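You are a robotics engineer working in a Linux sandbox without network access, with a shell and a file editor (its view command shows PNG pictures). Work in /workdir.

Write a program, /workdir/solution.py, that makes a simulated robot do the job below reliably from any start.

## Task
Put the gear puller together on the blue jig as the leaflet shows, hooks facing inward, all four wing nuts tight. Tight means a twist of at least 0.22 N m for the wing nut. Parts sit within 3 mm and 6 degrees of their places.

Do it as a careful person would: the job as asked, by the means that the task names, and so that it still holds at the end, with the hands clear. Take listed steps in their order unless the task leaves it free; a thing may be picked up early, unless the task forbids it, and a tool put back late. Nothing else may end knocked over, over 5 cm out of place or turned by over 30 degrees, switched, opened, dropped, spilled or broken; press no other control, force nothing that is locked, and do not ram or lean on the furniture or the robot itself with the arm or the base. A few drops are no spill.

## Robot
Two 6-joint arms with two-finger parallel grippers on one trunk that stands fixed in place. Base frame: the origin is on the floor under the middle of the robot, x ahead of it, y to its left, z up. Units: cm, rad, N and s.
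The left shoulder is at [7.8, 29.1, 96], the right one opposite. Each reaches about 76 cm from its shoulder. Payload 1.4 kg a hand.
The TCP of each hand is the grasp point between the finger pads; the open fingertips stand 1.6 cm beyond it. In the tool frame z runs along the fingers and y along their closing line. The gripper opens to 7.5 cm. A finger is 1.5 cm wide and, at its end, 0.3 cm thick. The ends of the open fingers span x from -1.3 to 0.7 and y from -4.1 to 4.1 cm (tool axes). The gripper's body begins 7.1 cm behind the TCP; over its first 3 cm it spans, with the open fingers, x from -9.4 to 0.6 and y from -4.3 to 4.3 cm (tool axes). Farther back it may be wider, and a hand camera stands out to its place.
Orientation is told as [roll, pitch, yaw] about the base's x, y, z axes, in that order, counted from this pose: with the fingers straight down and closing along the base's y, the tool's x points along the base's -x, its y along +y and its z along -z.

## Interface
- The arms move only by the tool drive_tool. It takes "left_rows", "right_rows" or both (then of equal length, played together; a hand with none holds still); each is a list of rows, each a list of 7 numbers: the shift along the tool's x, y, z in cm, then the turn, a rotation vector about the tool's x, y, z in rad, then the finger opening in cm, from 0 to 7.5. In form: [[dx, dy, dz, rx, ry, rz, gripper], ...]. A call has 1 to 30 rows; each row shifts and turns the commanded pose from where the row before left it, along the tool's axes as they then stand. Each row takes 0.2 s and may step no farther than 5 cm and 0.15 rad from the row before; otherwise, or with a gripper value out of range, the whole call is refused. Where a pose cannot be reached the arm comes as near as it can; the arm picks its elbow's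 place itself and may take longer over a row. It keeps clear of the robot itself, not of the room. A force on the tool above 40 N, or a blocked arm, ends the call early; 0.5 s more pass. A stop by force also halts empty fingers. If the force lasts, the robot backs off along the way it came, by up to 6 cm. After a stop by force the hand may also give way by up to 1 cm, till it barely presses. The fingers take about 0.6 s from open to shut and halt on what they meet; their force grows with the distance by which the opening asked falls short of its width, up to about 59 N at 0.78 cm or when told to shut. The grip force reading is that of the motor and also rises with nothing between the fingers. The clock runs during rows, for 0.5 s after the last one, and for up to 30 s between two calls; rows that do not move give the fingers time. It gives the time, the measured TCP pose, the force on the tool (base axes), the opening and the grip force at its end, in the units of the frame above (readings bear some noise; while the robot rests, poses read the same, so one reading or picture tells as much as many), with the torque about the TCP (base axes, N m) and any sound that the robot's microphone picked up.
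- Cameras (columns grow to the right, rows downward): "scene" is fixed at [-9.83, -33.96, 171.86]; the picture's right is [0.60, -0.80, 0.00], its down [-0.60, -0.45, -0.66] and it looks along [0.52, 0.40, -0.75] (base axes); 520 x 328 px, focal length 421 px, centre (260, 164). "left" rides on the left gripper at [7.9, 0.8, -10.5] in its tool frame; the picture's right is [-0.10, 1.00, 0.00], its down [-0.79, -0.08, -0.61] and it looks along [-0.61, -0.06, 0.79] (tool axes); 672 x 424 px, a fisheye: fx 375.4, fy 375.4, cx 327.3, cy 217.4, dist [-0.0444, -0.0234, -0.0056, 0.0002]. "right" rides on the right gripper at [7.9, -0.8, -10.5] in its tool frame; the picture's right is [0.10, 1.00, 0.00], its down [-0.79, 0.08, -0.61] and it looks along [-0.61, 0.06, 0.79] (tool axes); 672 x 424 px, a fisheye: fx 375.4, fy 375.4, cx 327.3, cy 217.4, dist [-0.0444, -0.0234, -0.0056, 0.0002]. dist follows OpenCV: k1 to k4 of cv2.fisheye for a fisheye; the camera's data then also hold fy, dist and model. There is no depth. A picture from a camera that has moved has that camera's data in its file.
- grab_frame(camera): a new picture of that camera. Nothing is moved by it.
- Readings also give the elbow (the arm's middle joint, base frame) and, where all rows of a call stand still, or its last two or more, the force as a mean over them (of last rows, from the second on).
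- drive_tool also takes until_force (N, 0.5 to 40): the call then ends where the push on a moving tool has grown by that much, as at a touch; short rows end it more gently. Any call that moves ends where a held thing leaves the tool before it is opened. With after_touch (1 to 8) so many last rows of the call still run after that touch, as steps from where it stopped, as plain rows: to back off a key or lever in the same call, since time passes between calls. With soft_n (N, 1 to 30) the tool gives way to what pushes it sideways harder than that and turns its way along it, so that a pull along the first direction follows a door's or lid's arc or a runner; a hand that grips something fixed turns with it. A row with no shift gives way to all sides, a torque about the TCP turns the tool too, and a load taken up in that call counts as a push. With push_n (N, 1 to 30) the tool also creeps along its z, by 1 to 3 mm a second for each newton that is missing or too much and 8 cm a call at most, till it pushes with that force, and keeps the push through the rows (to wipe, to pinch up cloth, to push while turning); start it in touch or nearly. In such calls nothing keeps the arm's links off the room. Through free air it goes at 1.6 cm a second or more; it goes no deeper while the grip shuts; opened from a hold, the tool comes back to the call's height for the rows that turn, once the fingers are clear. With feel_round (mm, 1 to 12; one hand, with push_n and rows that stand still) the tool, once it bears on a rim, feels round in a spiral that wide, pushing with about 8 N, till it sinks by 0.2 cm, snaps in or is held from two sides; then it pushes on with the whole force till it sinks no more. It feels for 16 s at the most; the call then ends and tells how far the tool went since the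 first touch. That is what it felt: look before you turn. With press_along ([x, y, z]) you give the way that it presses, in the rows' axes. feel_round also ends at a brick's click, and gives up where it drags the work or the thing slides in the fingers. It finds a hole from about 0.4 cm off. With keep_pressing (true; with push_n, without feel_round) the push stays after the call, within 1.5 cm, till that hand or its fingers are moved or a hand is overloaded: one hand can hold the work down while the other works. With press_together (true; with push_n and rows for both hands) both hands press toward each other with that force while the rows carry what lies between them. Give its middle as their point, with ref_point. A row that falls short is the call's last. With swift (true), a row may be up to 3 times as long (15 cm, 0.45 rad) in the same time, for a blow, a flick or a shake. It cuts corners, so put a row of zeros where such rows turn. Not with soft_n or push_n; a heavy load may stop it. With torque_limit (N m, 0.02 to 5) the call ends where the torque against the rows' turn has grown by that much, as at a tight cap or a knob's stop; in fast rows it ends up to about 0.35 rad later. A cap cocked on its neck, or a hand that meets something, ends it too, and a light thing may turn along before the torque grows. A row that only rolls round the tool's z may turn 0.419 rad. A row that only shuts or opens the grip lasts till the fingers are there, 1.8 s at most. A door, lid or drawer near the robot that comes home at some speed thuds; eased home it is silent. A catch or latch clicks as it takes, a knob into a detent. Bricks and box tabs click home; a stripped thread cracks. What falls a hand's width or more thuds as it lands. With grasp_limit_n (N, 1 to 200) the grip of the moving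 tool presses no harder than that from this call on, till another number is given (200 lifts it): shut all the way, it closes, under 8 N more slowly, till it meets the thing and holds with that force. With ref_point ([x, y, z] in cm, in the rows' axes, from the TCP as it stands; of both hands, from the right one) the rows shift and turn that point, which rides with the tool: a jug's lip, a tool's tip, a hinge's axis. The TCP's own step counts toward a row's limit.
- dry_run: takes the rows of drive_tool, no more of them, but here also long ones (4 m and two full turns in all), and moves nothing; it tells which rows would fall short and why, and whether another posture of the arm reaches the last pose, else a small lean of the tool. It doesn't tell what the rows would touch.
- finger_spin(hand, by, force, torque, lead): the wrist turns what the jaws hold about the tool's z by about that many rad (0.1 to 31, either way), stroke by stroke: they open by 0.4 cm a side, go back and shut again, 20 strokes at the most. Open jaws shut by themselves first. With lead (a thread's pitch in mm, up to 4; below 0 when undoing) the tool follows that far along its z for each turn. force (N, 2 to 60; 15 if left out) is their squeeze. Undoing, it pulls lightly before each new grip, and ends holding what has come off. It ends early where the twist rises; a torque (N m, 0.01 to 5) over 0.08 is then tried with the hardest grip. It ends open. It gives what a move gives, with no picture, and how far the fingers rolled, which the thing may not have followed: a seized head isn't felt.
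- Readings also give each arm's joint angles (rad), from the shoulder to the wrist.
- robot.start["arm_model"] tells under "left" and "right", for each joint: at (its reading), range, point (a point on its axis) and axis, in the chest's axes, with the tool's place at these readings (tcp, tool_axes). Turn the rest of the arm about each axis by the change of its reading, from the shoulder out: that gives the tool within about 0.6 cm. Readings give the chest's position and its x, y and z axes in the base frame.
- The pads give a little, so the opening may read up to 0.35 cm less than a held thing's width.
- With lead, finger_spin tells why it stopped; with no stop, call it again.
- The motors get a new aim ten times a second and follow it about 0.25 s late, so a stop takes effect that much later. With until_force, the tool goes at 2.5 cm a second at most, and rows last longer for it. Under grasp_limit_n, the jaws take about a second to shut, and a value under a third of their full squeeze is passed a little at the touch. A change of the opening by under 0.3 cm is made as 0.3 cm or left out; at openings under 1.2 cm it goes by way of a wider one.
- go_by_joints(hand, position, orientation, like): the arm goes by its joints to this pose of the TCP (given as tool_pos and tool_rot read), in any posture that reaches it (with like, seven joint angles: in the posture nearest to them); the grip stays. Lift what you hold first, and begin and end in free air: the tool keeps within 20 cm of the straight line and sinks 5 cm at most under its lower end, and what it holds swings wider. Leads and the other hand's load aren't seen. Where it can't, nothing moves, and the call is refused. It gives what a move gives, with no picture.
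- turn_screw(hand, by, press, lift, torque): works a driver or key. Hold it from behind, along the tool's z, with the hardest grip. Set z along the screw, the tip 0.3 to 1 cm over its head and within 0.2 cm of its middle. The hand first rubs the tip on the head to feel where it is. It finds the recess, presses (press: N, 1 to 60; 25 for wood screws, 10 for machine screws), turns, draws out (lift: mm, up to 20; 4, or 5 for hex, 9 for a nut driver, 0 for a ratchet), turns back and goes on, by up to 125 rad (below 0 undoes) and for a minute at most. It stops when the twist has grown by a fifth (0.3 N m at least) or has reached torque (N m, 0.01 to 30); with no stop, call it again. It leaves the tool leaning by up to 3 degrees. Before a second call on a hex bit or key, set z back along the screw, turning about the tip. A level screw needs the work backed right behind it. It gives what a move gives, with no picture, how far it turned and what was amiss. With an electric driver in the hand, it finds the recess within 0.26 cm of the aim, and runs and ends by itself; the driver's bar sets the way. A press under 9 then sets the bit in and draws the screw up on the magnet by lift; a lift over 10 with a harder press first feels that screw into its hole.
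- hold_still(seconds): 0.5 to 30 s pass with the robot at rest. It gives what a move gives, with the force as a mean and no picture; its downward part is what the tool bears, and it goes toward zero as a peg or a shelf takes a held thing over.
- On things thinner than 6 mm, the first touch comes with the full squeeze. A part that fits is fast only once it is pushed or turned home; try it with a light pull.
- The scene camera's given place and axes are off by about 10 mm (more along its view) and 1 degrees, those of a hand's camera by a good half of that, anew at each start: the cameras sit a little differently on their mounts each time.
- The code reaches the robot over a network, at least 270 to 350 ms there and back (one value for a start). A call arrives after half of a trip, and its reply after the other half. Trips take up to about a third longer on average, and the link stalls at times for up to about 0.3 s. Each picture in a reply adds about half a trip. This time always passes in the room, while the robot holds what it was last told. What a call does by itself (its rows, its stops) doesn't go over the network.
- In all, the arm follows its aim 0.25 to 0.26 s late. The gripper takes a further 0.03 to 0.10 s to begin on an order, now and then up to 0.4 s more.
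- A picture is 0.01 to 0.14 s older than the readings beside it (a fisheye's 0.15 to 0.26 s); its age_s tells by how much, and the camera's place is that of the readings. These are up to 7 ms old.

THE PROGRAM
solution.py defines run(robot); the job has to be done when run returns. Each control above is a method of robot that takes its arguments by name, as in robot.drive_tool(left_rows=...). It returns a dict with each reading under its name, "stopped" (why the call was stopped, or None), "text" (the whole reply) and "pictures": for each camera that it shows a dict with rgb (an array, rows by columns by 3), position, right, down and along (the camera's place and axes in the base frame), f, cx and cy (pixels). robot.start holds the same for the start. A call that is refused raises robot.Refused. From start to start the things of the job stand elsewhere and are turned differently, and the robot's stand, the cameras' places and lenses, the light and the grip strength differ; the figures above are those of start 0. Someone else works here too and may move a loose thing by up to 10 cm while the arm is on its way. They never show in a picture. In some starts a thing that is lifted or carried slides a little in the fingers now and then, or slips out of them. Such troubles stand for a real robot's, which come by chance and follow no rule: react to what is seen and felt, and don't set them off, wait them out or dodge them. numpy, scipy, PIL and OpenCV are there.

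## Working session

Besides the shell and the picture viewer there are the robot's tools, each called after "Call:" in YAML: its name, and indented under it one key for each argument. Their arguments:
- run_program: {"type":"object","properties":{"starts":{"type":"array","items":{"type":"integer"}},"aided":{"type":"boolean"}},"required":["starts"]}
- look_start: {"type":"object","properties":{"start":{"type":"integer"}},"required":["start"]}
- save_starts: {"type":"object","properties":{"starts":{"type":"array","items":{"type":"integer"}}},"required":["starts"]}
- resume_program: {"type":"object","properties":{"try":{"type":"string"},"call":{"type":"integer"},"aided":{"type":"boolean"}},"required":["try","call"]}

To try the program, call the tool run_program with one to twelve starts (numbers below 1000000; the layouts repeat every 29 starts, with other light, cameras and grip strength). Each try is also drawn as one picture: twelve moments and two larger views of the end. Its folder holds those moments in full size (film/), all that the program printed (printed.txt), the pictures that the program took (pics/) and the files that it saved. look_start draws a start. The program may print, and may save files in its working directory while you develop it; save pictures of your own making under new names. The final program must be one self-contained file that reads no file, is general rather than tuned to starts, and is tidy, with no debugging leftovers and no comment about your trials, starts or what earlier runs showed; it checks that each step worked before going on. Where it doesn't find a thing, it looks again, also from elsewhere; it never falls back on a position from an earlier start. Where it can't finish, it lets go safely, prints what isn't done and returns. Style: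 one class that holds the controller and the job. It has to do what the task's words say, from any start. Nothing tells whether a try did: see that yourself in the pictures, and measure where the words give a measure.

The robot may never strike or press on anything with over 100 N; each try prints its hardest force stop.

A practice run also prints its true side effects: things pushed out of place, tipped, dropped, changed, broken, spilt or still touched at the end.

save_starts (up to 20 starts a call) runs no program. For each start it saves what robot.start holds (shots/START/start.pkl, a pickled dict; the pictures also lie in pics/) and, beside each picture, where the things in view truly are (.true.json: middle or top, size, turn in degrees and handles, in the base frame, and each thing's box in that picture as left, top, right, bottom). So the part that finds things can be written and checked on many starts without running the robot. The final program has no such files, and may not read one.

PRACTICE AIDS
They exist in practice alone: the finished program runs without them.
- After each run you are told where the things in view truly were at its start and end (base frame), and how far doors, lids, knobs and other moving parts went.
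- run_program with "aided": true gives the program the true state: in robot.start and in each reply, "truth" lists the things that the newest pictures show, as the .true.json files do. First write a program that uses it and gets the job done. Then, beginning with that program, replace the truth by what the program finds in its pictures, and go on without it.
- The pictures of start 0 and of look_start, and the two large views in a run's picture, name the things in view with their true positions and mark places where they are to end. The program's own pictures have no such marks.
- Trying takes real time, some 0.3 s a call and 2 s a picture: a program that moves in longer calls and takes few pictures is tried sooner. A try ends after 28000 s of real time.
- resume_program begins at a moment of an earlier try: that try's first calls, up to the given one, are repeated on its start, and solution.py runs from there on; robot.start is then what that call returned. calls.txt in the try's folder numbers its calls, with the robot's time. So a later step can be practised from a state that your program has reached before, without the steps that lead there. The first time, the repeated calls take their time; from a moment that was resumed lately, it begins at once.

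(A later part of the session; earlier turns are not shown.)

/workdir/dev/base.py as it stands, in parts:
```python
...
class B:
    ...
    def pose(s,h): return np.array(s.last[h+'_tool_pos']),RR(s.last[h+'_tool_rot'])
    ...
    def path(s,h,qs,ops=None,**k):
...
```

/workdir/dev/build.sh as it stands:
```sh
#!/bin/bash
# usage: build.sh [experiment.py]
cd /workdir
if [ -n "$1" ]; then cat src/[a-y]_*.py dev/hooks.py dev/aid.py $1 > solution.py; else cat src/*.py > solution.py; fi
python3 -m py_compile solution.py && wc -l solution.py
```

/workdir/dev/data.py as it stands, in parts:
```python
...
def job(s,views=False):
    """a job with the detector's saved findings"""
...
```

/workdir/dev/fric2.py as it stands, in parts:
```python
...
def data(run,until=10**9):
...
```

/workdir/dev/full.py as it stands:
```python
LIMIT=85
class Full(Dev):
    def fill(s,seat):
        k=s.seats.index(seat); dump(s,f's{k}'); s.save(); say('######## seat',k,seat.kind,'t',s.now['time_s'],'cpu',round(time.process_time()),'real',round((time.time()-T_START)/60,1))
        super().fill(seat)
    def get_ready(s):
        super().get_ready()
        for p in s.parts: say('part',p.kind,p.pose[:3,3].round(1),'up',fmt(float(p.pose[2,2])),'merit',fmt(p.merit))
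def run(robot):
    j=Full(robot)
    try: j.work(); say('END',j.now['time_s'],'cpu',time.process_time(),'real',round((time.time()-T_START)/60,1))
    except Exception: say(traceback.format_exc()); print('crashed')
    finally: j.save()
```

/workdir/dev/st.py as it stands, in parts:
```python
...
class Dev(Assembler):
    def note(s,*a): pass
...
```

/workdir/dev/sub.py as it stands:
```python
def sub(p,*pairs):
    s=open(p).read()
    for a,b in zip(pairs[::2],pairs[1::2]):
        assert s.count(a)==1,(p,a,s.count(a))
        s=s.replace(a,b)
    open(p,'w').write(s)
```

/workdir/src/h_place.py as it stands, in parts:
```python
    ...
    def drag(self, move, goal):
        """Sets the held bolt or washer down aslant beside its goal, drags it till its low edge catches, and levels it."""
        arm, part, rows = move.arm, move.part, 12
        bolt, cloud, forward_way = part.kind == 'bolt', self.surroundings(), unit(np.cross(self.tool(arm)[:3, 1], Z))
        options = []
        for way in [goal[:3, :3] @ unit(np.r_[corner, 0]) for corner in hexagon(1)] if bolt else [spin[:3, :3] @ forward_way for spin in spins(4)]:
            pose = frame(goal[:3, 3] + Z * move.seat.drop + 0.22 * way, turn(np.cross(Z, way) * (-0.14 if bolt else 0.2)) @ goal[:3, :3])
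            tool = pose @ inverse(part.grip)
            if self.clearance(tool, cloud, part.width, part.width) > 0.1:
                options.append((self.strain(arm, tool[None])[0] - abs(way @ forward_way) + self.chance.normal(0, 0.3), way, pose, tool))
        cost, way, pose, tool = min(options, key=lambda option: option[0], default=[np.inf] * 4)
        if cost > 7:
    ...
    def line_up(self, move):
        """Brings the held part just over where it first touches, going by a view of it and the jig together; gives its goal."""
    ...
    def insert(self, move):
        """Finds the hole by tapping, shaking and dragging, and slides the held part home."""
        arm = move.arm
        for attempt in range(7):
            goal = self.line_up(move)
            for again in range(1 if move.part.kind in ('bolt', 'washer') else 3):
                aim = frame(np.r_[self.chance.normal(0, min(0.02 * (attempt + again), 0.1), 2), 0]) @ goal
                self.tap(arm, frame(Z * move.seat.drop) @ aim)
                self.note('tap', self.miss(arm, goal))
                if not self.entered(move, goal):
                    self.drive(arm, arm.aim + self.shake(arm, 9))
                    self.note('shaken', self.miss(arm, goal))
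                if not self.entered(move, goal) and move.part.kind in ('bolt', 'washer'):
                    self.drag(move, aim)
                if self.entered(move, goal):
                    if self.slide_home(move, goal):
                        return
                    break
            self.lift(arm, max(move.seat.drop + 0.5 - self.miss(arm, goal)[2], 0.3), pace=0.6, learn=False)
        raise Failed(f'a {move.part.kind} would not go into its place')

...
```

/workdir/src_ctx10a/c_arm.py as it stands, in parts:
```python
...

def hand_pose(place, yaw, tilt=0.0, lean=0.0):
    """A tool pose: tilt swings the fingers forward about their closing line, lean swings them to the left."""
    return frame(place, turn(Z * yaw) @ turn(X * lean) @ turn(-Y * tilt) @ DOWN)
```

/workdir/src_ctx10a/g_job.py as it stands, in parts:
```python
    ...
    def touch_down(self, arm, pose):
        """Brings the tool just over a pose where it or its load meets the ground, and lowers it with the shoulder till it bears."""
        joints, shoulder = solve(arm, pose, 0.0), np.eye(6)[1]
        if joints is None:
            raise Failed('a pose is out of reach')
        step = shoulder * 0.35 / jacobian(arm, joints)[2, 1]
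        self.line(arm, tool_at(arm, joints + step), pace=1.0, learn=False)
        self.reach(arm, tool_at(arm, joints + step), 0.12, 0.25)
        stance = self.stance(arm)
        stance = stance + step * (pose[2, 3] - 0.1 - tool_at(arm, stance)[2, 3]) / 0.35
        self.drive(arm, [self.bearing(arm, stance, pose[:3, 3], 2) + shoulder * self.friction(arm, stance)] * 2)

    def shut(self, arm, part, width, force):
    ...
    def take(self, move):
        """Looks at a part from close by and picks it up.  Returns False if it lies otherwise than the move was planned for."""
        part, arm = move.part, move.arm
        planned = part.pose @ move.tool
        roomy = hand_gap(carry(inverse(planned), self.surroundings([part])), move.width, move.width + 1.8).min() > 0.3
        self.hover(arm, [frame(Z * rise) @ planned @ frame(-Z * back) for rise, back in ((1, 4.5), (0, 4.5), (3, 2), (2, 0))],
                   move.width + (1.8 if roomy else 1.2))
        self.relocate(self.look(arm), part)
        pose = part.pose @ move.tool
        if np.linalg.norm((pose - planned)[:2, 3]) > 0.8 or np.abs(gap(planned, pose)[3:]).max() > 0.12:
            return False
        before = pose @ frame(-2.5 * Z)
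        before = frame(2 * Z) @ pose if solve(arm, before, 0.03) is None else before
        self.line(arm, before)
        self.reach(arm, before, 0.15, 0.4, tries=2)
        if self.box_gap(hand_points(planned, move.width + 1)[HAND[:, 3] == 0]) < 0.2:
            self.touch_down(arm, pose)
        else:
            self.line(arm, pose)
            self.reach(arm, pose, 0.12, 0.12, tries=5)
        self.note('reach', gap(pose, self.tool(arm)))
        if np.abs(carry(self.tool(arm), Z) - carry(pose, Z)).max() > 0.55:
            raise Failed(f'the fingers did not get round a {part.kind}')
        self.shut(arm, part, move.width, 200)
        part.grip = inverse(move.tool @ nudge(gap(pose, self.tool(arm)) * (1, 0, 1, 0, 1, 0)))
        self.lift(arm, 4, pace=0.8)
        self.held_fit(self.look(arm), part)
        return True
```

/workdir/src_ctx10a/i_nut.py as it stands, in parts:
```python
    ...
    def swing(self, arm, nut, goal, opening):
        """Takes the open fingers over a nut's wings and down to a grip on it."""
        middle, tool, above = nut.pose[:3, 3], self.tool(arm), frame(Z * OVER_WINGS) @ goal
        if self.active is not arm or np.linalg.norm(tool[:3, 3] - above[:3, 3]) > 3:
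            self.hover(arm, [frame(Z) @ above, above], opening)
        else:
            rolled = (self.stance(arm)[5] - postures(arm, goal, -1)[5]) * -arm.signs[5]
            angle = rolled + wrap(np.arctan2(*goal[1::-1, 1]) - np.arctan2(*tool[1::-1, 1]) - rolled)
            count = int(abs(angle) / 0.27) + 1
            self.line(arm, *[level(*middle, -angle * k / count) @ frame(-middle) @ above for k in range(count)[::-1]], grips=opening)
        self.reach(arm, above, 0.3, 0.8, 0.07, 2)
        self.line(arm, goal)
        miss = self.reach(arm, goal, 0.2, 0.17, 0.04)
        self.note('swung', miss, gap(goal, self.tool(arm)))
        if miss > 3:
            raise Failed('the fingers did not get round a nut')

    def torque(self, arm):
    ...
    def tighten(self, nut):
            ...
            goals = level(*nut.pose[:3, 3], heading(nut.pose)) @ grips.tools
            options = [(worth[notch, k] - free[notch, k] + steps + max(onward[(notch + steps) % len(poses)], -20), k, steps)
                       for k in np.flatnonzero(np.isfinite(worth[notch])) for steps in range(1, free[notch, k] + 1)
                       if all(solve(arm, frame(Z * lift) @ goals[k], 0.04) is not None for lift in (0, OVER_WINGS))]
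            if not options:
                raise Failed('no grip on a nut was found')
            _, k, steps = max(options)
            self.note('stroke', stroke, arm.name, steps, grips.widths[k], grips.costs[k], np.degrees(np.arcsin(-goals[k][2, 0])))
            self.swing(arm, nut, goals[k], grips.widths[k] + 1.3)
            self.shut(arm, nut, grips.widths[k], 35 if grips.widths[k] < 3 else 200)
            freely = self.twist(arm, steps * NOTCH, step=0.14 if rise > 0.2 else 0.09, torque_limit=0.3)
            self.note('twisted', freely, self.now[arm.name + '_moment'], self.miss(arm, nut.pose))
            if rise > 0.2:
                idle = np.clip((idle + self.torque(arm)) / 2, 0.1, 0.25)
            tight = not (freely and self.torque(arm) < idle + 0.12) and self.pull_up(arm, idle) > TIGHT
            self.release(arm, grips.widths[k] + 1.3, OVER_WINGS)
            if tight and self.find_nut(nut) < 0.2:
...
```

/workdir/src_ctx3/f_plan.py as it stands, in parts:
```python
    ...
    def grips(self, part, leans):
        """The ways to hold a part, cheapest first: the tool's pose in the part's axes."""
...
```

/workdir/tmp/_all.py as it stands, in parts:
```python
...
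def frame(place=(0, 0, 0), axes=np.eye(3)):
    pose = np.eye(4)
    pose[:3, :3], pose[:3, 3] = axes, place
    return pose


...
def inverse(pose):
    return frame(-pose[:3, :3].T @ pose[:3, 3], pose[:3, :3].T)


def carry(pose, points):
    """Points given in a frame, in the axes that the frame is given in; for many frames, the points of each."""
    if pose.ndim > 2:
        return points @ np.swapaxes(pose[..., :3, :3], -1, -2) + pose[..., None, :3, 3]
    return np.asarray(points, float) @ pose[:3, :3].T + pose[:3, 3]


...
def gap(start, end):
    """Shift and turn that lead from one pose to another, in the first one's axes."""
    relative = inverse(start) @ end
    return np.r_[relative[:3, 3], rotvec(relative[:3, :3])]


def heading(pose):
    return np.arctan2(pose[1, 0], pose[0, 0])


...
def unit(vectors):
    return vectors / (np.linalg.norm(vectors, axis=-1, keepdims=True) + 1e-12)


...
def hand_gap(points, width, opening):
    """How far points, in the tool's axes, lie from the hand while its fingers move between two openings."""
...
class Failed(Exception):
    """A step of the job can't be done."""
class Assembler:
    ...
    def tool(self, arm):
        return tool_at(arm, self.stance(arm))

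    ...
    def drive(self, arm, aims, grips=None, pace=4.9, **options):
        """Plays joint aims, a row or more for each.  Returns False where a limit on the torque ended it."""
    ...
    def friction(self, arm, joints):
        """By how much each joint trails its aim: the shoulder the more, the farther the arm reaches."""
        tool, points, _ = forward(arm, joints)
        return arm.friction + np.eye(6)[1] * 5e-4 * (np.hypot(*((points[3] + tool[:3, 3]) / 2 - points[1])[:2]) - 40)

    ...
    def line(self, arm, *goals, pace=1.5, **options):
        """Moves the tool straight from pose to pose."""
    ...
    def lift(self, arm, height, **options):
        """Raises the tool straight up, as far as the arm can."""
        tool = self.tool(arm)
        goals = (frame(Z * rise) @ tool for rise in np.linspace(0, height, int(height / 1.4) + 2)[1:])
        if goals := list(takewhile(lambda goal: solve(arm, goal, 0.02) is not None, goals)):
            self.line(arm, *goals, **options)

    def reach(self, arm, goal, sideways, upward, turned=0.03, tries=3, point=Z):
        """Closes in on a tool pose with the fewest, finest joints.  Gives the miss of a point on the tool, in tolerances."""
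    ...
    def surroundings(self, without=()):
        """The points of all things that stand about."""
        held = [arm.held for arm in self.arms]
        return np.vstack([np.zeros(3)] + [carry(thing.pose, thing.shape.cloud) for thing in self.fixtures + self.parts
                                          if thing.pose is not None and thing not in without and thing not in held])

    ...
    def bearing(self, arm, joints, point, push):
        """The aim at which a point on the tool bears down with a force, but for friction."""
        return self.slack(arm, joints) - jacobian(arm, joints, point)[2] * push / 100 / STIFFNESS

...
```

View /workdir/tmp/a.png

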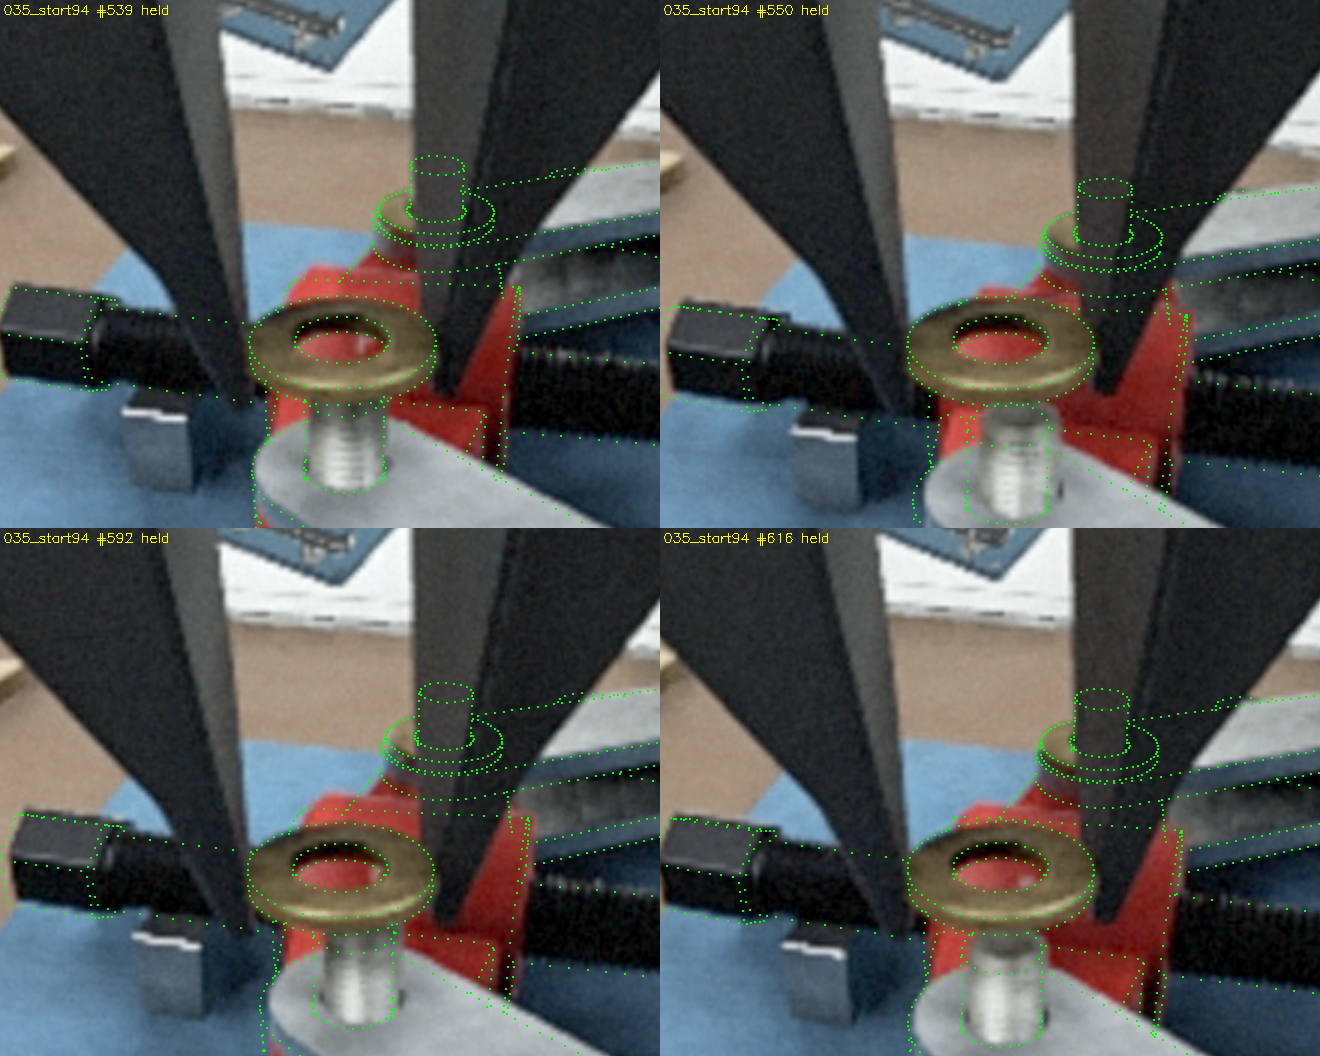

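```bash
cd /workdir; python3 - <<'EOF'
import sys; sys.path.insert(0,'dev')
from sub import sub
sub('src/h_place.py',
"""        for attempt in range(7):
            goal = self.line_up(move)
            for again in range(1 if move.part.kind in ('bolt', 'washer') else 3):
                aim = frame(np.r_[self.chance.normal(0, min(0.02 * (attempt + again), 0.1), 2), 0]) @ goal
""",
"""        for attempt, farther in enumerate((0, 0, 0.25, -0.25, 0.12, -0.12, 0)):
            goal = self.line_up(move)
            for again in range(1 if move.part.kind in ('bolt', 'washer') else 3):
                scatter = np.r_[self.chance.normal(0, min(0.02 * (attempt + again), 0.1), 2), 0]
                aim = frame(scatter + forward_of(self.tool(arm)) * farther / (1 + again)) @ goal
""",
"unit(np.cross(self.tool(arm)[:3, 1], Z))","forward_of(self.tool(arm))")
sub('src/c_arm.py','''def hand_pose(place''','''def forward_of(tool):
    """The level direction in which the hand's camera looks."""
    return unit(np.cross(tool[:3, 1], Z))


def hand_pose(place''')
EOF
cat dev/moves.py; awk '$1>=118 && $1<=160' runs/035_start93/log.txt | grep -vE 'identify|review|slot' | cut -c1-190; python3 dev/moves.py 035_start93 134 146
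```

```text
exec(open('/workdir/dev/lib.py').read())
d=loadrun(sys.argv[1]); a,b=map(int,sys.argv[2:4]); A={n:make_arm(n,pickle.load(open('/workdir/shots/0/start.pkl','rb'))) for n in ('left','right')}
for e in d['log']:
    if e['kind']=='pic': A[e['h']].error=e['error']
    if e['kind']=='move' and a<=e['n']<=b:
        T=tool_at(A[e['h']],e['q'])
        print(e['n'],e['h'][0],'p',T[:3,3].round(2),'q',e['q'].round(2),'dq',np.round((e['q']-e['q0'])*1e3).astype(int),'lag',np.round((e['aim']-e['q'])*1e3).astype(int),'F',e['F'],e['op'])
118 tap [ -2.3   0.8   5.9 |  0.6   0.6   0.2]
119 shaken [ -1.3  -0.3   5.5 |  0.6   0.6   0.5]
122 aslant [  2.7  -2.0   1.5 |  4.0  -6.5  -0.3]
123 dragged [  0.6  -0.2   0.2 |  4.0  -6.6   0.1]
124 levelled [  1.2  -0.3   0.0 |  0.0  -0.1  -1.2]
125 jig 0.89 [  0.1   0.5   0.1]
125 seat bolt 0.69 [  0.2  -0.0   0.5 | -0.1   0.4  -0.1] else (0.6, array([-0.  , -0.04,  0.22, -0.  ,  0.01,  0.  ]))
125 verdict 0.69 [  0.2  -0.0   0.5 | -0.1   0.4  -0.1]
128 jig 0.89 [  0.5   1.3   0.9]
128 seat bolt 0.64 [  0.3  -0.1   0.3 |  0.2   0.3  -0.0] else (0.5, array([ 0.01, -0.04,  0.27,  0.  , -0.  , -0.  ]))
128 verdict 0.64 [  0.3  -0.1   0.3 |  0.2   0.3  -0.0]
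128 === move bolt bolt right True 0.69 [61.4, -26.1, 74.0] 25.00 1.00 232.10
131 refit bolt 0.73 [  0.1  -0.3   0.2 |  0.1  -0.0  -0.2]
134 reach [  0.3  -0.5   0.8 | -0.6  -0.4  -0.4]
135 shut 1.00 0.81 54.80
137 held bolt 0.70 [  0.4   0.2   0.7 | -0.3  -1.3  -0.8] 0.81
141 held bolt 0.72 [ -0.2   0.2   0.0 |  2.5   3.9  -1.0] 0.81
141 jig 0.82 [ -0.1   0.6   0.5]
143 !! trouble the arm was stopped
134 r p [ 61.1  -26.33  77.15] q [ 0.03  1.08  1.03  0.64  1.36 -0.39] dq [ -3  -3   2  -2 -16 -14] lag [  0  -3  -5   3 -19 -11] F [2.2, 0.6, 0.1] 2.83
135 r p [ 61.1  -26.34  77.12] q [ 0.03  1.08  1.03  0.64  1.36 -0.39] dq [ 0  1 -1  0  0  1] lag [ 0 -5 -4 -1  3  1] F [0.0, 0.0, 0.0] 0.81
136 r p [ 61.08 -26.32  81.05] q [ 0.04  1.03  0.97  0.75  1.36 -0.39] dq [  0 -53 -59 112   0   0] lag [  0 -43 -26  21  -1   1] F [0.0, -1.0, -3.5] 0.81
138 r p [50.63  0.8  81.7 ] q [0.6  0.99 1.02 0.74 1.56 0.03] dq [564 -41  49 -14 198 424] lag [ -6  24 -13   3  12  12] F [-2.5, -0.5, 0.4] 0.81
140 r p [50.98  0.35 79.82] q [0.59 1.01 1.06 0.67 1.58 0.04] dq [ -6  19  42 -65  19  13] lag [ -7  30   6 -20  15  15] F [0.4, -0.5, 2.2] 0.81
144 r p [50.83  0.43 82.96] q [0.6  0.95 1.06 0.72 1.57 0.04] dq [  0 -49 -57 103   0   0] lag [ -1 -39 -36  30  -1   0] F [-0.4, -0.5, -2.4] 0.81
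145 r p [31.07  7.96 80.03] q [0.98 0.65 1.71 0.36 1.56 0.03] dq [ 388 -292  649 -356  -12  -13] lag [  1 -40  14 -27 -12 -14] F [2.6, 4.3, -1.7] 0.81
```

```bash
cd /workdir; awk '$1>=908 && $1<=935' runs/035_start90/log.txt | grep -vE 'identify|review|slot' | cut -c1-190; python3 dev/moves.py 035_start90 912 925;  awk '$1>=675 && $1<=705' runs/035_start101/log.txt | grep -vE 'identify|review|slot' | cut -c1-190; python3 dev/moves.py 035_start101 680 693
```

```text
908 proof [0.08, 0.17, 0.5] 0.10
911 jig 0.69 [  0.3  -1.0   0.9]
911 nut 0.73 [  0.2  -0.1   0.5 |  0.0  -0.0  98.9] off [  1.2   0.9  -1.5 | -0.9   0.7 -151.6]
912 === move nut nut right True 4.22 [46.7, -42.9, 74.0] 35.00 1.88 1841.00
917 refit nut 0.65 [ -0.2   0.6   0.1 | -0.0   0.0   0.6]
922 !! trouble the arm was stopped
925 refit nut 0.70 [  0.5   0.9  -0.0 | -0.0  -0.2  -0.0]
925 === move nut nut right True 5.33 [46.6, -43.1, 74.0] 35.00 1.88 1864.30
928 refit nut 0.65 [  0.5  -1.3   0.0 | -0.0  -0.0   0.4]
934 reach [  0.3   0.6   1.0 |  0.0   0.2   0.1]
935 shut 1.88 1.75 53.90
912 l p [51.58 14.1  86.55] q [ 0.41  0.9   0.96  1.21  1.34 -1.49] dq [  0 -18 -58  68   0  -2] lag [ -1 -32 -28  23   0   1] F [0.9, 0.1, -2.6] 3.19
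913 l p [ 22.64  50.33 100.99] q [-0.81 -0.02  1.7   1.26  1.57 -0.  ] dq [-1216  -918   745    43   231  1491] lag [ -4 -13   5  14  21  24] F [2.9, 1.8, 2.0] 3.19
915 r p [ 43.31 -42.65  80.19] q [-0.43  0.4   2.21  0.07  1.37 -0.35] dq [  370   413   508 -1202  -181  -337] lag [  1  20  13 -30 -27 -22] F [-0.7, -0.2, 2.0] 3.65
918 r p [ 44.84 -43.    77.81] q [-0.43  0.51  2.17 -0.01  1.36 -0.36] dq [  4 110 -39 -80  -5  -5] lag [  5  20 -18 -27 -23 -16] F [-4.0, 1.2, 1.1] 3.65
919 r p [ 46.4  -43.15  76.1 ] q [-0.42  0.6   2.12 -0.06  1.37 -0.34] dq [ 11  89 -53 -47   8  19] lag [  8  20 -16 -27  25  15] F [-3.5, -0.5, 0.9] 3.65
920 r p [ 46.28 -42.98  76.08] q [-0.42  0.59  2.12 -0.06  1.36 -0.35] dq [ -1  -2   3   3 -12  -8] lag [ -2  -4  -6  27 -23 -16] F [-0.8, 0.9, -1.1] 3.65
923 r p [ 46.02 -42.56  75.63] q [-0.42  0.6   2.12 -0.05  1.35 -0.34] dq [ 2 -2  0  7 -9  3] lag [-2 -1 -3 -9  8 -3] F [-2.0, 1.8, 1.7] 4.45
924 r p [ 46.27 -42.56  84.28] q [-0.42  0.37  2.04  0.25  1.35 -0.34] dq [   2 -230  -80  300   -1    2] lag [  1 -26 -19  28  -1  -1] F [-0.3, -0.9, -2.2] 4.45
675 levelled [ -1.0   1.3   1.9 |  0.2  -0.3   0.1]
676 jig 0.74 [ -1.7  -0.1  -0.1]
676 seat washer 0.54 [ -0.4   0.5   6.8 | -1.1   0.7   0.0] else (0.63, array([-0.08,  0.05,  0.58,  0.01, -0.  , -0.  ]))
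676 verdict 0.63 [ -0.8   0.5   5.8 |  0.3  -0.2  -0.0]
679 jig 0.74 [ -1.0   0.4   0.2]
679 seat washer 0.61 [  0.1   0.3   0.5 |  0.0  -0.0   0.0] else (0.64, array([ 0.01, -0.02,  0.23, -0.07,  0.03, -0.  ]))
679 verdict 0.61 [  0.1   0.3   0.5 |  0.0  -0.0   0.0]
679 === move nut nut left True 4.09 [31.6, -3.8, 74.0] 35.00 1.88 1224.00
684 refit nut 0.81 [  1.0   0.6  -0.1 | -0.1  -0.1   0.4]
690 !! trouble the arm was stopped
693 refit nut 0.83 [  0.5   0.3   0.1 | -0.1  -0.0   0.3]
693 === move nut nut left True 4.42 [33.6, -12.5, 74.0] 35.00 1.88 1251.20
696 refit nut 0.73 [ -2.0   1.2  -0.1 | -0.0   0.0   0.2]
701 reach [ -1.4   2.0  -0.4 | -0.8  -0.5   0.2]
702 shut 1.88 1.76 50.80
704 held nut 0.70 [ -1.2  -0.4   0.1 |  0.5  -0.0   1.3] 1.76
680 r p [ 24.1  -50.75 101.19] q [-0.81 -0.01  1.7   1.26  1.58  0.  ] dq [-1620  -967   698   233    21    -9] lag [  4 -18  18  11   6 -10] F [1.5, -2.7, 1.8] 2.86
682 l p [31.79 -0.53 80.54] q [ 0.73  0.45  2.08  0.26  1.15 -0.62] dq [ 1529   462   370 -1000  -430  -644] lag [  2  19   9 -20  -9  -8] F [-0.5, 0.3, 1.3] 3.68
685 l p [31.63 -1.91 77.91] q [ 0.75  0.54  2.08  0.14  1.15 -0.59] dq [  26   90    0 -113    0   27] lag [  7  24 -20 -25  15  12] F [-2.5, 3.5, 1.5] 3.68
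686 l p [31.9  -3.4  76.02] q [ 0.78  0.62  2.04  0.09  1.17 -0.57] dq [ 26  82 -40 -59  18  22] lag [  9  20 -15 -26  18  17] F [-1.9, 2.3, 1.9] 3.68
687 l p [31.77 -3.44 76.09] q [ 0.77  0.62  2.04  0.09  1.15 -0.56] dq [ -4   0   0   1 -18   6] lag [  2  -6  -3  -2 -17  12] F [0.4, 0.5, -0.4] 3.68
688 l p [31.71 -3.51 76.12] q [ 0.77  0.62  2.04  0.09  1.14 -0.57] dq [ 0  0 -1  0 -7 -2] lag [ -2  -4  -3  -3 -20 -17] F [-0.4, 0.5, -0.2] 3.68
691 l p [31.27 -3.34 75.75] q [ 0.77  0.63  2.04  0.1   1.13 -0.57] dq [ -2  -2  -1  11 -12   2] lag [  0  -2  -3 -14  11  -2] F [-0.7, 0.5, 2.2] 4.44
692 l p [31.35 -3.43 84.05] q [ 0.77  0.42  1.96  0.37  1.13 -0.57] dq [  -2 -208  -76  276   -2   -2] lag [ -1 -29 -24  34  -4  -3] F [-1.0, -0.4, -2.8] 4.48
```

```bash
cd /workdir; grep -ho 'passed its limit at [0-9]* N' runs/*/log.txt runs/*/printed.txt 2>/dev/null | sort | uniq -c; grep -l 'passed its limit at' runs/03[2-5]*/log.txt; grep -h 'passed its limit' runs/035*/log.txt; grep -n -E '^ *(141|142|143) ' runs/035_start93/calls.txt | cut -c1-600; grep -n -E '^ *(920|921|922) ' runs/035_start90/calls.txt | cut -c1-600; ls runs/035_start93
```

```text
      6 passed its limit at 40 N
runs/034_start68/log.txt
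runs/035_start101/log.txt
runs/035_start90/log.txt
runs/035_start93/log.txt
!! 689 drive_tool stopped in row 2 (left hand): the force on the tool passed its limit at 40 N (the readings are from after the stop); the commanded pose is now the measured one []
!! 921 drive_tool stopped in row 2 (right hand): the force on the tool passed its limit at 40 N (the readings are from after the stop); the commanded pose is now the measured one []
!! 142 drive_tool stopped in row 3 (right hand): the force on the tool passed its limit at 40 N (the readings are from after the stop); the commanded pose is now the measured one []
141:141 253.2 s grab_frame
142:142 254.8 s drive_tool
143:143 255.8 s go_by_joints
920:920 1857.8 s drive_tool
921:921 1859.3 s drive_tool
922:922 1860.4 s go_by_joints
calls.txt
film
film.png
log.pkl
log.txt
pics
printed.txt
solution.py
state_s0.pkl
state_s1.pkl
state_s10.pkl
state_s11.pkl
state_s12.pkl
state_s13.pkl
state_s14.pkl
state_s15.pkl
state_s16.pkl
state_s17.pkl
state_s18.pkl
state_s2.pkl
state_s3.pkl
state_s4.pkl
state_s5.pkl
state_s6.pkl
state_s7.pkl
state_s8.pkl
state_s9.pkl
```

```bash
cd /workdir; for r in runs/035_*; do grep -B3 -E 'did not get round a nut' $r/log.txt | grep -E 'stroke|swung|reach| nut 0' | sed "s#^#${r#runs/035_start} #" | cut -c1-150; done; grep -h swung runs/035_*/log.txt | wc -l
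```

```text
101 973 nut 0.79 [  0.1   0.0   6.0 |  0.1  -0.0  64.8] off [  0.3   0.4  -1.3 | -0.7   0.4   0.1]
101 973 stroke 4 left 11 1.88 0.80 20.00
101 978 swung 4.88 [ -3.5   8.8  -7.6 | -0.4   0.2   0.5]
101 988 nut 0.77 [  0.4   0.1   6.2 |  0.0   0.1  65.5] off [  0.3   0.1   0.3 |  0.1   0.1  -0.3]
101 988 stroke 0 left 11 1.88 0.80 20.00
101 994 swung 4.74 [ -2.5   9.9  -7.7 | -0.8  -0.0   0.6]
101 1004 nut 0.78 [  0.4   0.1   6.3 | -0.0   0.1  66.3] off [  0.3   0.2   0.5 | -0.0   0.1  -0.5]
101 1004 stroke 0 left 11 1.88 0.80 20.00
101 1011 swung 5.02 [ -3.2  10.3  -7.9 | -0.7   0.1   1.1]
101 1062 nut 0.78 [  0.3  -0.2   3.2 |  0.1  -0.0  88.5] off [ -2.5  -1.7   0.3 | -1.5   1.3   0.5]
101 1062 stroke 4 left 10 1.88 2.30 20.00
101 1067 swung 14.99 [ -9.6  -1.3 -23.6 |  1.7  -0.7  -0.3]
103 853 nut 0.74 [ -0.1   0.1   4.2 | -0.0  -0.1 -99.3] off [  0.1  -0.7   0.6 | -0.1   0.2  -0.4]
103 853 stroke 5 left 12 1.88 0.80 -0.00
103 858 swung 4.07 [  1.3   4.1  -6.9 | -0.4   0.6   0.5]
103 973 nut 0.70 [  0.1   0.2   8.4 | -0.1  -0.0 -103.1] off [ -0.3   0.8  -0.5 | -0.8   0.3   0.9]
103 973 stroke 0 left 12 1.88 0.80 -0.00
103 979 swung 3.27 [ -0.6   3.8  -5.6 | -0.9   0.4   0.1]
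103 1059 nut 0.78 [ -0.1   0.2   1.9 | -0.2  -0.0  88.5] off [ -0.5   0.4  -0.5 | -0.3   0.1  -0.5]
103 1059 stroke 9 left 12 1.88 0.80 -0.00
103 1064 swung 3.09 [ -0.5   4.1  -5.3 | -0.6   0.1   0.4]
103 1085 nut 0.77 [ -0.0   0.0   0.7 | -0.0   0.0 -90.5] off [  0.2   0.1  -0.1 |  0.2  -0.3  -0.6]
103 1085 stroke 1 left 12 1.88 1.30 5.00
103 1090 swung 3.32 [  0.2   4.8  -5.7 | -1.1   0.2   0.5]
103 1100 nut 0.74 [ -0.1   0.0   0.0 |  0.0  -0.1 -90.3] off [ -0.1  -0.1  -0.8 | -0.0  -0.0  -0.1]
103 1100 stroke 0 left 12 1.88 1.30 5.00
103 1107 swung 3.76 [ -0.7   5.6  -6.4 | -1.3   0.2   0.1]
89 657 nut 0.70 [  0.2   0.5   6.6 | -0.2   0.1  80.9] off [  1.1   0.5  -0.3 |  0.2  -0.3   0.6]
89 657 stroke 6 right 9 1.88 1.30 45.00
89 662 swung 4.40 [  5.4   5.6   5.2 | -1.0   0.1   1.1]
89 817 nut 0.75 [ -0.1  -0.2   7.6 |  0.2   0.1 -39.4] off [  0.3  -0.3  -1.6 |  1.4   0.3  -0.5]
89 817 stroke 2 right 8 1.88 2.30 30.00
89 823 swung 3.20 [ -1.5  -1.3  -5.5 |  0.3   1.0   0.1]
92 844 nut 0.77 [ -0.1   0.0   4.7 |  0.1  -0.2 -119.2] off [ -0.2  -1.1  -0.9 | -0.0   0.1   0.5]
92 844 stroke 8 left 8 1.88 1.30 35.00
92 849 swung 3.66 [ -2.3   6.5  -5.9 | -0.0  -0.5   0.9]
92 886 nut 0.75 [ -0.1   0.0   3.1 |  0.0  -0.2 -116.6] off [  1.0   0.6  -1.1 |  0.7   0.0   0.1]
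92 886 stroke 3 left 9 1.88 1.30 35.00
92 891 swung 4.25 [ -5.7   5.9  -4.7 | -1.3  -0.9   0.8]
94 1259 nut 0.77 [ -0.2   0.2   2.7 |  0.0   0.1  83.4] off [ -0.1   1.2  -0.2 |  0.2  -0.2   0.5]
94 1259 stroke 7 left 12 1.88 0.80 -0.00
94 1264 swung 3.70 [  2.9   4.8  -6.3 | -0.6   0.0   0.1]
628
```

```bash
cd /workdir; python3 dev/moves.py 035_start103 850 860; python3 dev/moves.py 035_start101 971 980;python3 dev/moves.py 035_start101 988 996; python3 dev/moves.py 035_start92 842 850
```

```text
850 l p [38.15 25.72 80.93] q [ 0.26  0.41  2.05  0.69  1.6  -1.4 ] dq [  268   -12    21    -9    -5 -2864] lag [  3  -6  23 -24  -1 -26] F [1.8, -0.9, 3.5] 1.79
851 l p [38.14 25.8  80.93] q [ 0.26  0.41  2.05  0.69  1.6  -1.41] dq [-2  0  0  2  0 -7] lag [ 0 -3 -3 -3 -1 11] F [1.3, -0.7, -0.2] 3.16
852 l p [38.11 25.79 84.04] q [ 0.26  0.34  2.    0.81  1.6  -1.41] dq [  0 -67 -51 119   0  -1] lag [ -1 -27 -20  21   0   0] F [-0.7, -0.4, -2.2] 3.16
854 l p [38.1  25.72 83.88] q [-0.01  0.36  1.99  0.81  1.6   1.46] dq [-267   17  -14   -3    2 2872] lag [ -3 -32  17 -23   5  26] F [3.8, -0.5, -0.7] 3.16
855 l p [37.59 25.59 81.5 ] q [0.   0.4  2.04 0.73 1.6  1.48] dq [  5  41  52 -82   3  13] lag [  1  40  15 -58  22  14] F [-1.4, 1.0, 10.2] 3.16
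856 l p [37.63 25.72 81.53] q [-0.    0.4   2.04  0.72  1.6   1.46] dq [ -5   0  -1  -2  -2 -16] lag [  4  40  -2 -55  24  -3] F [-3.0, 1.2, 9.5] 3.16
857 l p [37.65 25.71 81.53] q [-0.01  0.4   2.04  0.72  1.59  1.46] dq [-2  1 -1  0 -5  0] lag [ -1  40  -2 -55   2  26] F [-3.1, 0.1, 7.4] 3.16
858 l p [37.65 25.66 81.53] q [-0.01  0.4   2.04  0.72  1.6   1.46] dq [2 0 0 0 0 0] lag [ -1  41  -2 -55  -1  25] F [-3.7, 0.2, 6.1] 3.16
859 l p [37.62 25.65 81.59] q [-0.01  0.4   2.04  0.73  1.6   1.46] dq [ 0 -2  0  2  0 -2] lag [ 1 -3 -2 -3  0  4] F [1.6, 0.2, -0.4] 3.94
860 l p [37.73 25.73 84.1 ] q [-0.01  0.34  2.01  0.81  1.6   1.46] dq [ -2 -59 -34  80   0   0] lag [  1 -19 -27  34  -1   2] F [0.4, 0.6, -2.5] 3.94
971 l p [52.7   9.53 81.2 ] q [ 0.35  1.07  0.88  1.2   1.25 -1.2 ] dq [ 2 -5  9 -5  0 -7] lag [  1  -2 -10   4   4  11] F [0.2, 0.4, -0.8] 3.18
972 l p [52.66  9.58 84.33] q [ 0.35  1.06  0.78  1.32  1.25 -1.2 ] dq [  -1  -12 -101  117    0   -1] lag [ -1 -42 -10  17   1   1] F [-0.1, -0.5, -2.7] 3.18
974 l p [52.82  9.08 84.37] q [0.42 1.14 0.6  1.47 1.94 1.63] dq [  69   89 -175  155  690 2839] lag [  3  25 -11  25  15  23] F [-5.8, 3.8, -0.1] 3.18
975 l p [51.83  9.32 82.1 ] q [0.42 1.09 0.79 1.35 1.92 1.65] dq [   1  -52  190 -118  -11   11] lag [  6  73 -40 -31 -16  13] F [-8.8, 4.8, 5.8] 3.16
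976 l p [51.87  9.39 82.09] q [0.42 1.08 0.82 1.32 1.92 1.63] dq [ -2 -16  32 -28  -2 -14] lag [ -1   9  16 -69 -21 -13] F [2.7, -1.5, 6.1] 3.16
977 l p [51.96  9.43 82.07] q [0.42 1.08 0.82 1.33 1.93 1.63] dq [ 0  5 -9  3  4 -2] lag [  1  39   8 -72   0   6] F [-3.3, 0.8, 7.1] 3.16
978 l p [51.94  9.41 82.08] q [0.41 1.08 0.81 1.33 1.92 1.63] dq [-1  1 -2  2 -4  0] lag [  0  43   1 -68 -23   2] F [-3.7, 3.2, 6.2] 3.16
979 l p [51.79  9.55 82.16] q [0.41 1.08 0.82 1.33 1.93 1.63] dq [ 0 -4  5  5  4 -2] lag [ 0 -3 -5 -3  0  5] F [3.2, -1.2, -0.3] 3.96
980 l p [51.65  9.65 84.13] q [0.41 1.07 0.76 1.4  1.93 1.63] dq [ -1 -12 -54  70   0   0] lag [ -1 -33 -23  23   1   1] F [0.9, -1.1, -1.6] 3.96
989 l p [52.48  9.05 84.52] q [0.42 1.13 0.63 1.47 1.93 1.65] dq [  87  264 -337  267  579 2392] lag [  6  34 -26  25  18  17] F [-8.0, 3.7, -0.2] 3.18
991 l p [51.81  9.41 82.17] q [0.42 1.11 0.76 1.38 1.93 1.64] dq [ -2 -22 136 -94  -3 -18] lag [  1  55  -4 -54  -5  -7] F [-9.1, 3.5, 5.8] 3.16
992 l p [51.7   9.48 82.1 ] q [0.42 1.09 0.81 1.35 1.93 1.65] dq [  0 -21  43 -28   0   4] lag [ -1  15   2 -61   1  24] F [3.9, -2.9, 6.5] 3.16
993 l p [51.77  9.42 82.12] q [0.42 1.09 0.79 1.36 1.93 1.65] dq [  0   7 -15   9   0   2] lag [  0  39   9 -77   0  23] F [-4.2, 1.1, 6.9] 3.16
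994 l p [51.71  9.48 82.13] q [0.42 1.08 0.81 1.34 1.93 1.65] dq [  0 -12  22 -14   0  -2] lag [  0   6  21 -76   0   3] F [3.5, -2.5, 5.4] 3.16
995 l p [51.65  9.56 82.21] q [0.42 1.08 0.81 1.35 1.93 1.65] dq [-1 -1 -1  5  0  0] lag [ 1 -3 -6 -1  1  2] F [3.9, -0.8, 0.2] 3.96
996 l p [51.71  9.61 84.05] q [0.41 1.08 0.74 1.42 1.93 1.64] dq [ -2  -1 -72  73   0  -2] lag [ -1 -41 -11  20   0   2] F [1.1, -0.3, -1.3] 3.96
842 l p [51.09  1.68 81.25] q [ 0.49  1.07  0.88  0.98  1.05 -1.2 ] dq [ 2  1 -7  5 -2 -7] lag [ 1 -7  2 -4  5  9] F [3.7, -0.9, 1.1] 3.19
843 l p [51.03  1.77 84.31] q [ 0.49  1.05  0.8   1.09  1.05 -1.2 ] dq [ -1 -21 -82 105   0  -1] lag [ -1 -35 -32  34  -2  -3] F [-0.1, -0.2, -1.9] 3.19
845 l p [50.62  0.98 84.39] q [0.7  1.12 0.66 1.22 2.16 1.38] dq [ 211   78 -143  134 1105 2578] lag [  7  25 -12  23  18  17] F [-6.6, 6.5, 0.0] 3.19
846 l p [50.15  1.62 81.74] q [0.69 1.11 0.78 1.13 2.16 1.38] dq [ -3 -11 125 -91   0   0] lag [  0  45   6 -57 -16  -9] F [0.1, -2.1, 10.4] 3.16
847 l p [50.11  1.55 81.86] q [0.69 1.1  0.81 1.11 2.16 1.36] dq [  2 -18  30 -26   0 -18] lag [ -1  11   9 -57 -28  -7] F [3.2, -4.9, 5.5] 3.16
848 l p [50.15  1.54 81.85] q [0.69 1.08 0.84 1.08 2.16 1.36] dq [  0 -14  28 -24   3   2] lag [  1   8  16 -61  -1  27] F [3.4, -4.3, 5.7] 3.16
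849 l p [50.15  1.53 81.74] q [0.69 1.08 0.84 1.08 2.16 1.37] dq [ 0  2  1 -2 -1  2] lag [ -1  41  -5 -58 -29  23] F [-1.8, 0.2, 6.0] 3.16
850 l p [50.1   1.64 81.94] q [0.7  1.08 0.84 1.09 2.17 1.37] dq [ 0 -4  0  7  5  0] lag [ 1 -3 -3 -4 -3 -1] F [0.9, -0.2, -0.2] 3.97
```

```bash
cd /workdir; python3 - <<'EOF'
import sys; sys.path.insert(0,'dev')
from sub import sub
sub('src/g_job.py',
"""        self.drive(arm, [self.bearing(arm, stance, pose[:3, 3], 2) + shoulder * self.friction(arm, stance)] * 2)
""",
"""        down = self.bearing(arm, stance, pose[:3, 3], 2) + shoulder * self.friction(arm, stance)
        self.drive(arm, [down + step * share for share in (1.5, 1, 0.5, 0, 0)])

    def gape(self, part, tool, width):
        \"\"\"The opening with which the fingers go round a part: a wide one where there is room.\"\"\"
        room = hand_gap(carry(inverse(tool), self.surroundings([part])), width, width + 1.8).min()
        return width + (1.8 if room > 0.3 else 1.2)
""",
"""        roomy = hand_gap(carry(inverse(planned), self.surroundings([part])), move.width, move.width + 1.8).min() > 0.3
""","",
"move.width + (1.8 if roomy else 1.2))","self.gape(part, planned, move.width))")
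sub('src/i_nut.py',
"""        self.line(arm, goal)
        miss = self.reach(arm, goal, 0.2, 0.17, 0.04)
        self.note('swung', miss, gap(goal, self.tool(arm)))
        if miss > 3:
            raise Failed('the fingers did not get round a nut')
""",
"""        for _ in range(2):
            self.line(arm, goal)
            miss = self.reach(arm, goal, 0.2, 0.17, 0.04)
            self.note('swung', miss, gap(goal, self.tool(arm)))
            if miss < 3:
                return
            self.lift(arm, 1)
            self.reach(arm, frame(Z * (self.tool(arm)[2, 3] - goal[2, 3] - 0.4)) @ goal, 0.15, 0.3, 0.05, 2)
        raise Failed('the fingers did not get round a nut')
""",
"self.swing(arm, nut, goals[k], grips.widths[k] + 1.3)","self.swing(arm, nut, goals[k], self.gape(nut, goals[k], grips.widths[k]))")
EOF
grep -n "step = shoulder" -A8 src/g_job.py; cat dev/fake.py | head -60
```

```text
41:        step = shoulder * 0.35 / jacobian(arm, joints)[2, 1]
42-        self.line(arm, tool_at(arm, joints + step), pace=1.0, learn=False)
43-        self.reach(arm, tool_at(arm, joints + step), 0.12, 0.25)
44-        stance = self.stance(arm)
45-        stance = stance + step * (pose[2, 3] - 0.1 - tool_at(arm, stance)[2, 3]) / 0.35
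46-        down = self.bearing(arm, stance, pose[:3, 3], 2) + shoulder * self.friction(arm, stance)
47-        self.drive(arm, [down + step * share for share in (1.5, 1, 0.5, 0, 0)])
48-
49-    def gape(self, part, tool, width):
"""ideal-kinematics stand-in robot; vision is stubbed: catches python errors in the motion code"""
exec(open('/workdir/dev/data.py').read())
import traceback
class Refused(Exception): pass
class Fake:
    Refused=Refused
    def __init__(s,j):
        s.j=j; s.start=j.now; s.state={k:v for k,v in j.now.items() if k not in('pictures','arm_model')}; s.n=0; s.cmd={}; s.rng=np.random.default_rng(1); s.q={}; s.rows=0; s.turned=0
        for a in j.arms: s.q[a.name]=j.joints(a); s.cmd[a.name]=forward(a,s.q[a.name],False)[0]
    def arm(s,n): return s.j.arms[n=='right']
    def follow(s,a):
        e=a.error; a.error=np.zeros(18); aim=postures(a,s.cmd[a.name],-0.1); a.error=e
        if np.isnan(aim[0]): print('   fake: out of reach',s.n); return
        aim=aim-a.sag; q=s.q[a.name]; s.q[a.name]=np.clip(q,aim-FRICTION,aim+FRICTION)
    def reply(s,a):
        q=s.q[a.name]; T=forward(a,q,False)[0]; s.n+=1
        s.state=dict(s.state); s.state.update({a.name+'_joint angles':np.insert(q,2,0).round(3),a.name+'_tool_pos':T[:3,3].round(2),'stopped':None,'text':''})
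        s.state['time_s']+=1; return s.state
    def go_by_joints(s,hand,position,orientation,like):
        a=s.arm(hand); s.cmd[hand]=tool_frame(position,orientation); s.follow(a); return s.reply(a)
    def drive_tool(s,left_rows=None,right_rows=None,**k):
        h='left' if left_rows else 'right'; a=s.arm(h); rows=left_rows or right_rows; assert 1<=len(rows)<=30
        for r in rows:
            assert np.linalg.norm(r[:3])<=5 and np.linalg.norm(r[3:6])<=0.15 and 0<=r[6]<=7.5,r
            s.cmd[h]=s.cmd[h]@nudge(np.array(r[:6])); s.follow(a); s.state['time_s']+=0.2; s.rows+=1
        s.state[h+'_opening']=r[6] if r[6]>0 else s.width
        if 'torque_limit' in k: s.turned+=1
        s.state[h+'_moment']=[0,0,0.08 if s.turned<3 else 0.6]
        return s.reply(a)
def sim(n):
    j=job(n); r=j.robot=Fake(j); log=[]; j.note=lambda *a:(log.append(a), print('  ',r.n,*a) if str(a[0]).startswith('!!') else 0)
    j.look=lambda arm:None; j.relocate=lambda *a:None; j.held_fit=lambda *a:None; j.register=lambda v:np.eye(4); j.seated=lambda *a:True
    j.inspect=lambda *a:[None]; j.wobble=lambda arm:0.1
    def seek(part,places):
        if KINDS[part.kind].topple and part.pose[2,2]>.5: part.pose=level(*part.pose[:2,3],j.heights[cell_of(part.pose[:3,3])],heading(part.pose))
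    j.seek=seek
    def find_nut(nut):
        H=j.jig.pose@nut.seat.pose; nut.pose=level(*H[:3,3]+Z*0.3*max(3-r.turned,0),heading(nut.pose)); return 0.3*max(3-r.turned,0)
    j.find_nut=find_nut
    shut=j.shut
    def shut2(arm,part,width,force): r.width=width; return shut(arm,part,width,force)
    j.shut=shut2
    ent=j.entered; j.entered=lambda *a: r.rng.random()<0.3
    t=time.time()
    for seat in j.seats:
        r.turned=0; n0=r.n
        try: j.fill(seat)
        except Exception: traceback.print_exc(); return
    print(n,'ok calls',r.n,'rows',r.rows,'cpu',round(time.time()-t))
for n in sys.argv[1:]: sim(int(n))
```

```bash
cd /workdir; (python3 dev/fake.py 0 2>&1 | tail -5) & (python3 dev/det.py 1 4 10 25 2>&1 | tail -20); wait; cat > tmp/b2.py <<'EOF'
exec(open('/workdir/dev/data.py').read())
for s in (1,4,10,25):
    j=job(s); print(s,[round(np.degrees(heading(f.pose))) for f in j.fixtures])
EOF
python3 tmp/b2.py
```

```text
   124 !! trouble a bolt would not go into its place
   203 !! trouble a bolt would not go into its place
   451 !! trouble a bolt would not go into its place
0 ok calls 1064 rows 6296 cpu 47
1: t 4+19 n38 boards [[1.17, 0.85], [0.48, 1.22]] missing {}
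   bolt:0.70,0.69,0.77,0.70 link:0.81,0.81,0.79,0.84 washer:0.66,0.66,0.69,0.71 nut:0.77,0.69,0.70,0.67 jaw:0.79,0.83 yoke:0.60
4: t 4+29 n39 boards [[1.03, 0.77], [0.49, 0.93]] missing {}
   bolt:0.67,0.76,0.63,0.61 link:0.62,0.73,0.76,0.80 washer:0.63,0.63,0.71,0.76 nut:0.81,0.65,0.78,0.64 jaw:0.73,0.77 yoke:0.74
10: t 3+49 n37 boards [[0.99, 0.75], [0.53, 1.01]] missing {}
   bolt:0.65,0.64,0.64,0.57 link:0.70,0.65,0.73,0.67 washer:0.69,0.59,0.60,0.56 nut:0.66,0.68,0.64,0.42 jaw:0.83,0.85 yoke:0.77
25: t 3+38 n38 boards [[0.96, 0.78], [0.5, 1.03]] missing {}
   bolt:0.62,0.63,0.54,0.53 link:0.57,0.63,0.67,0.70 washer:0.60,0.62,0.62,0.63 nut:0.63,0.68,0.68,0.60 jaw:0.64,0.85 yoke:0.70
1 [2, 2, 2]
4 [1, 1, 9]
10 [-1, -4, 4]
25 [0, 0, 0]
```

```bash
cd /workdir; rm -rf src_ctx11a; cp -r src src_ctx11a; dev/build.sh dev/full.py
```

```text
2235 solution.py
```

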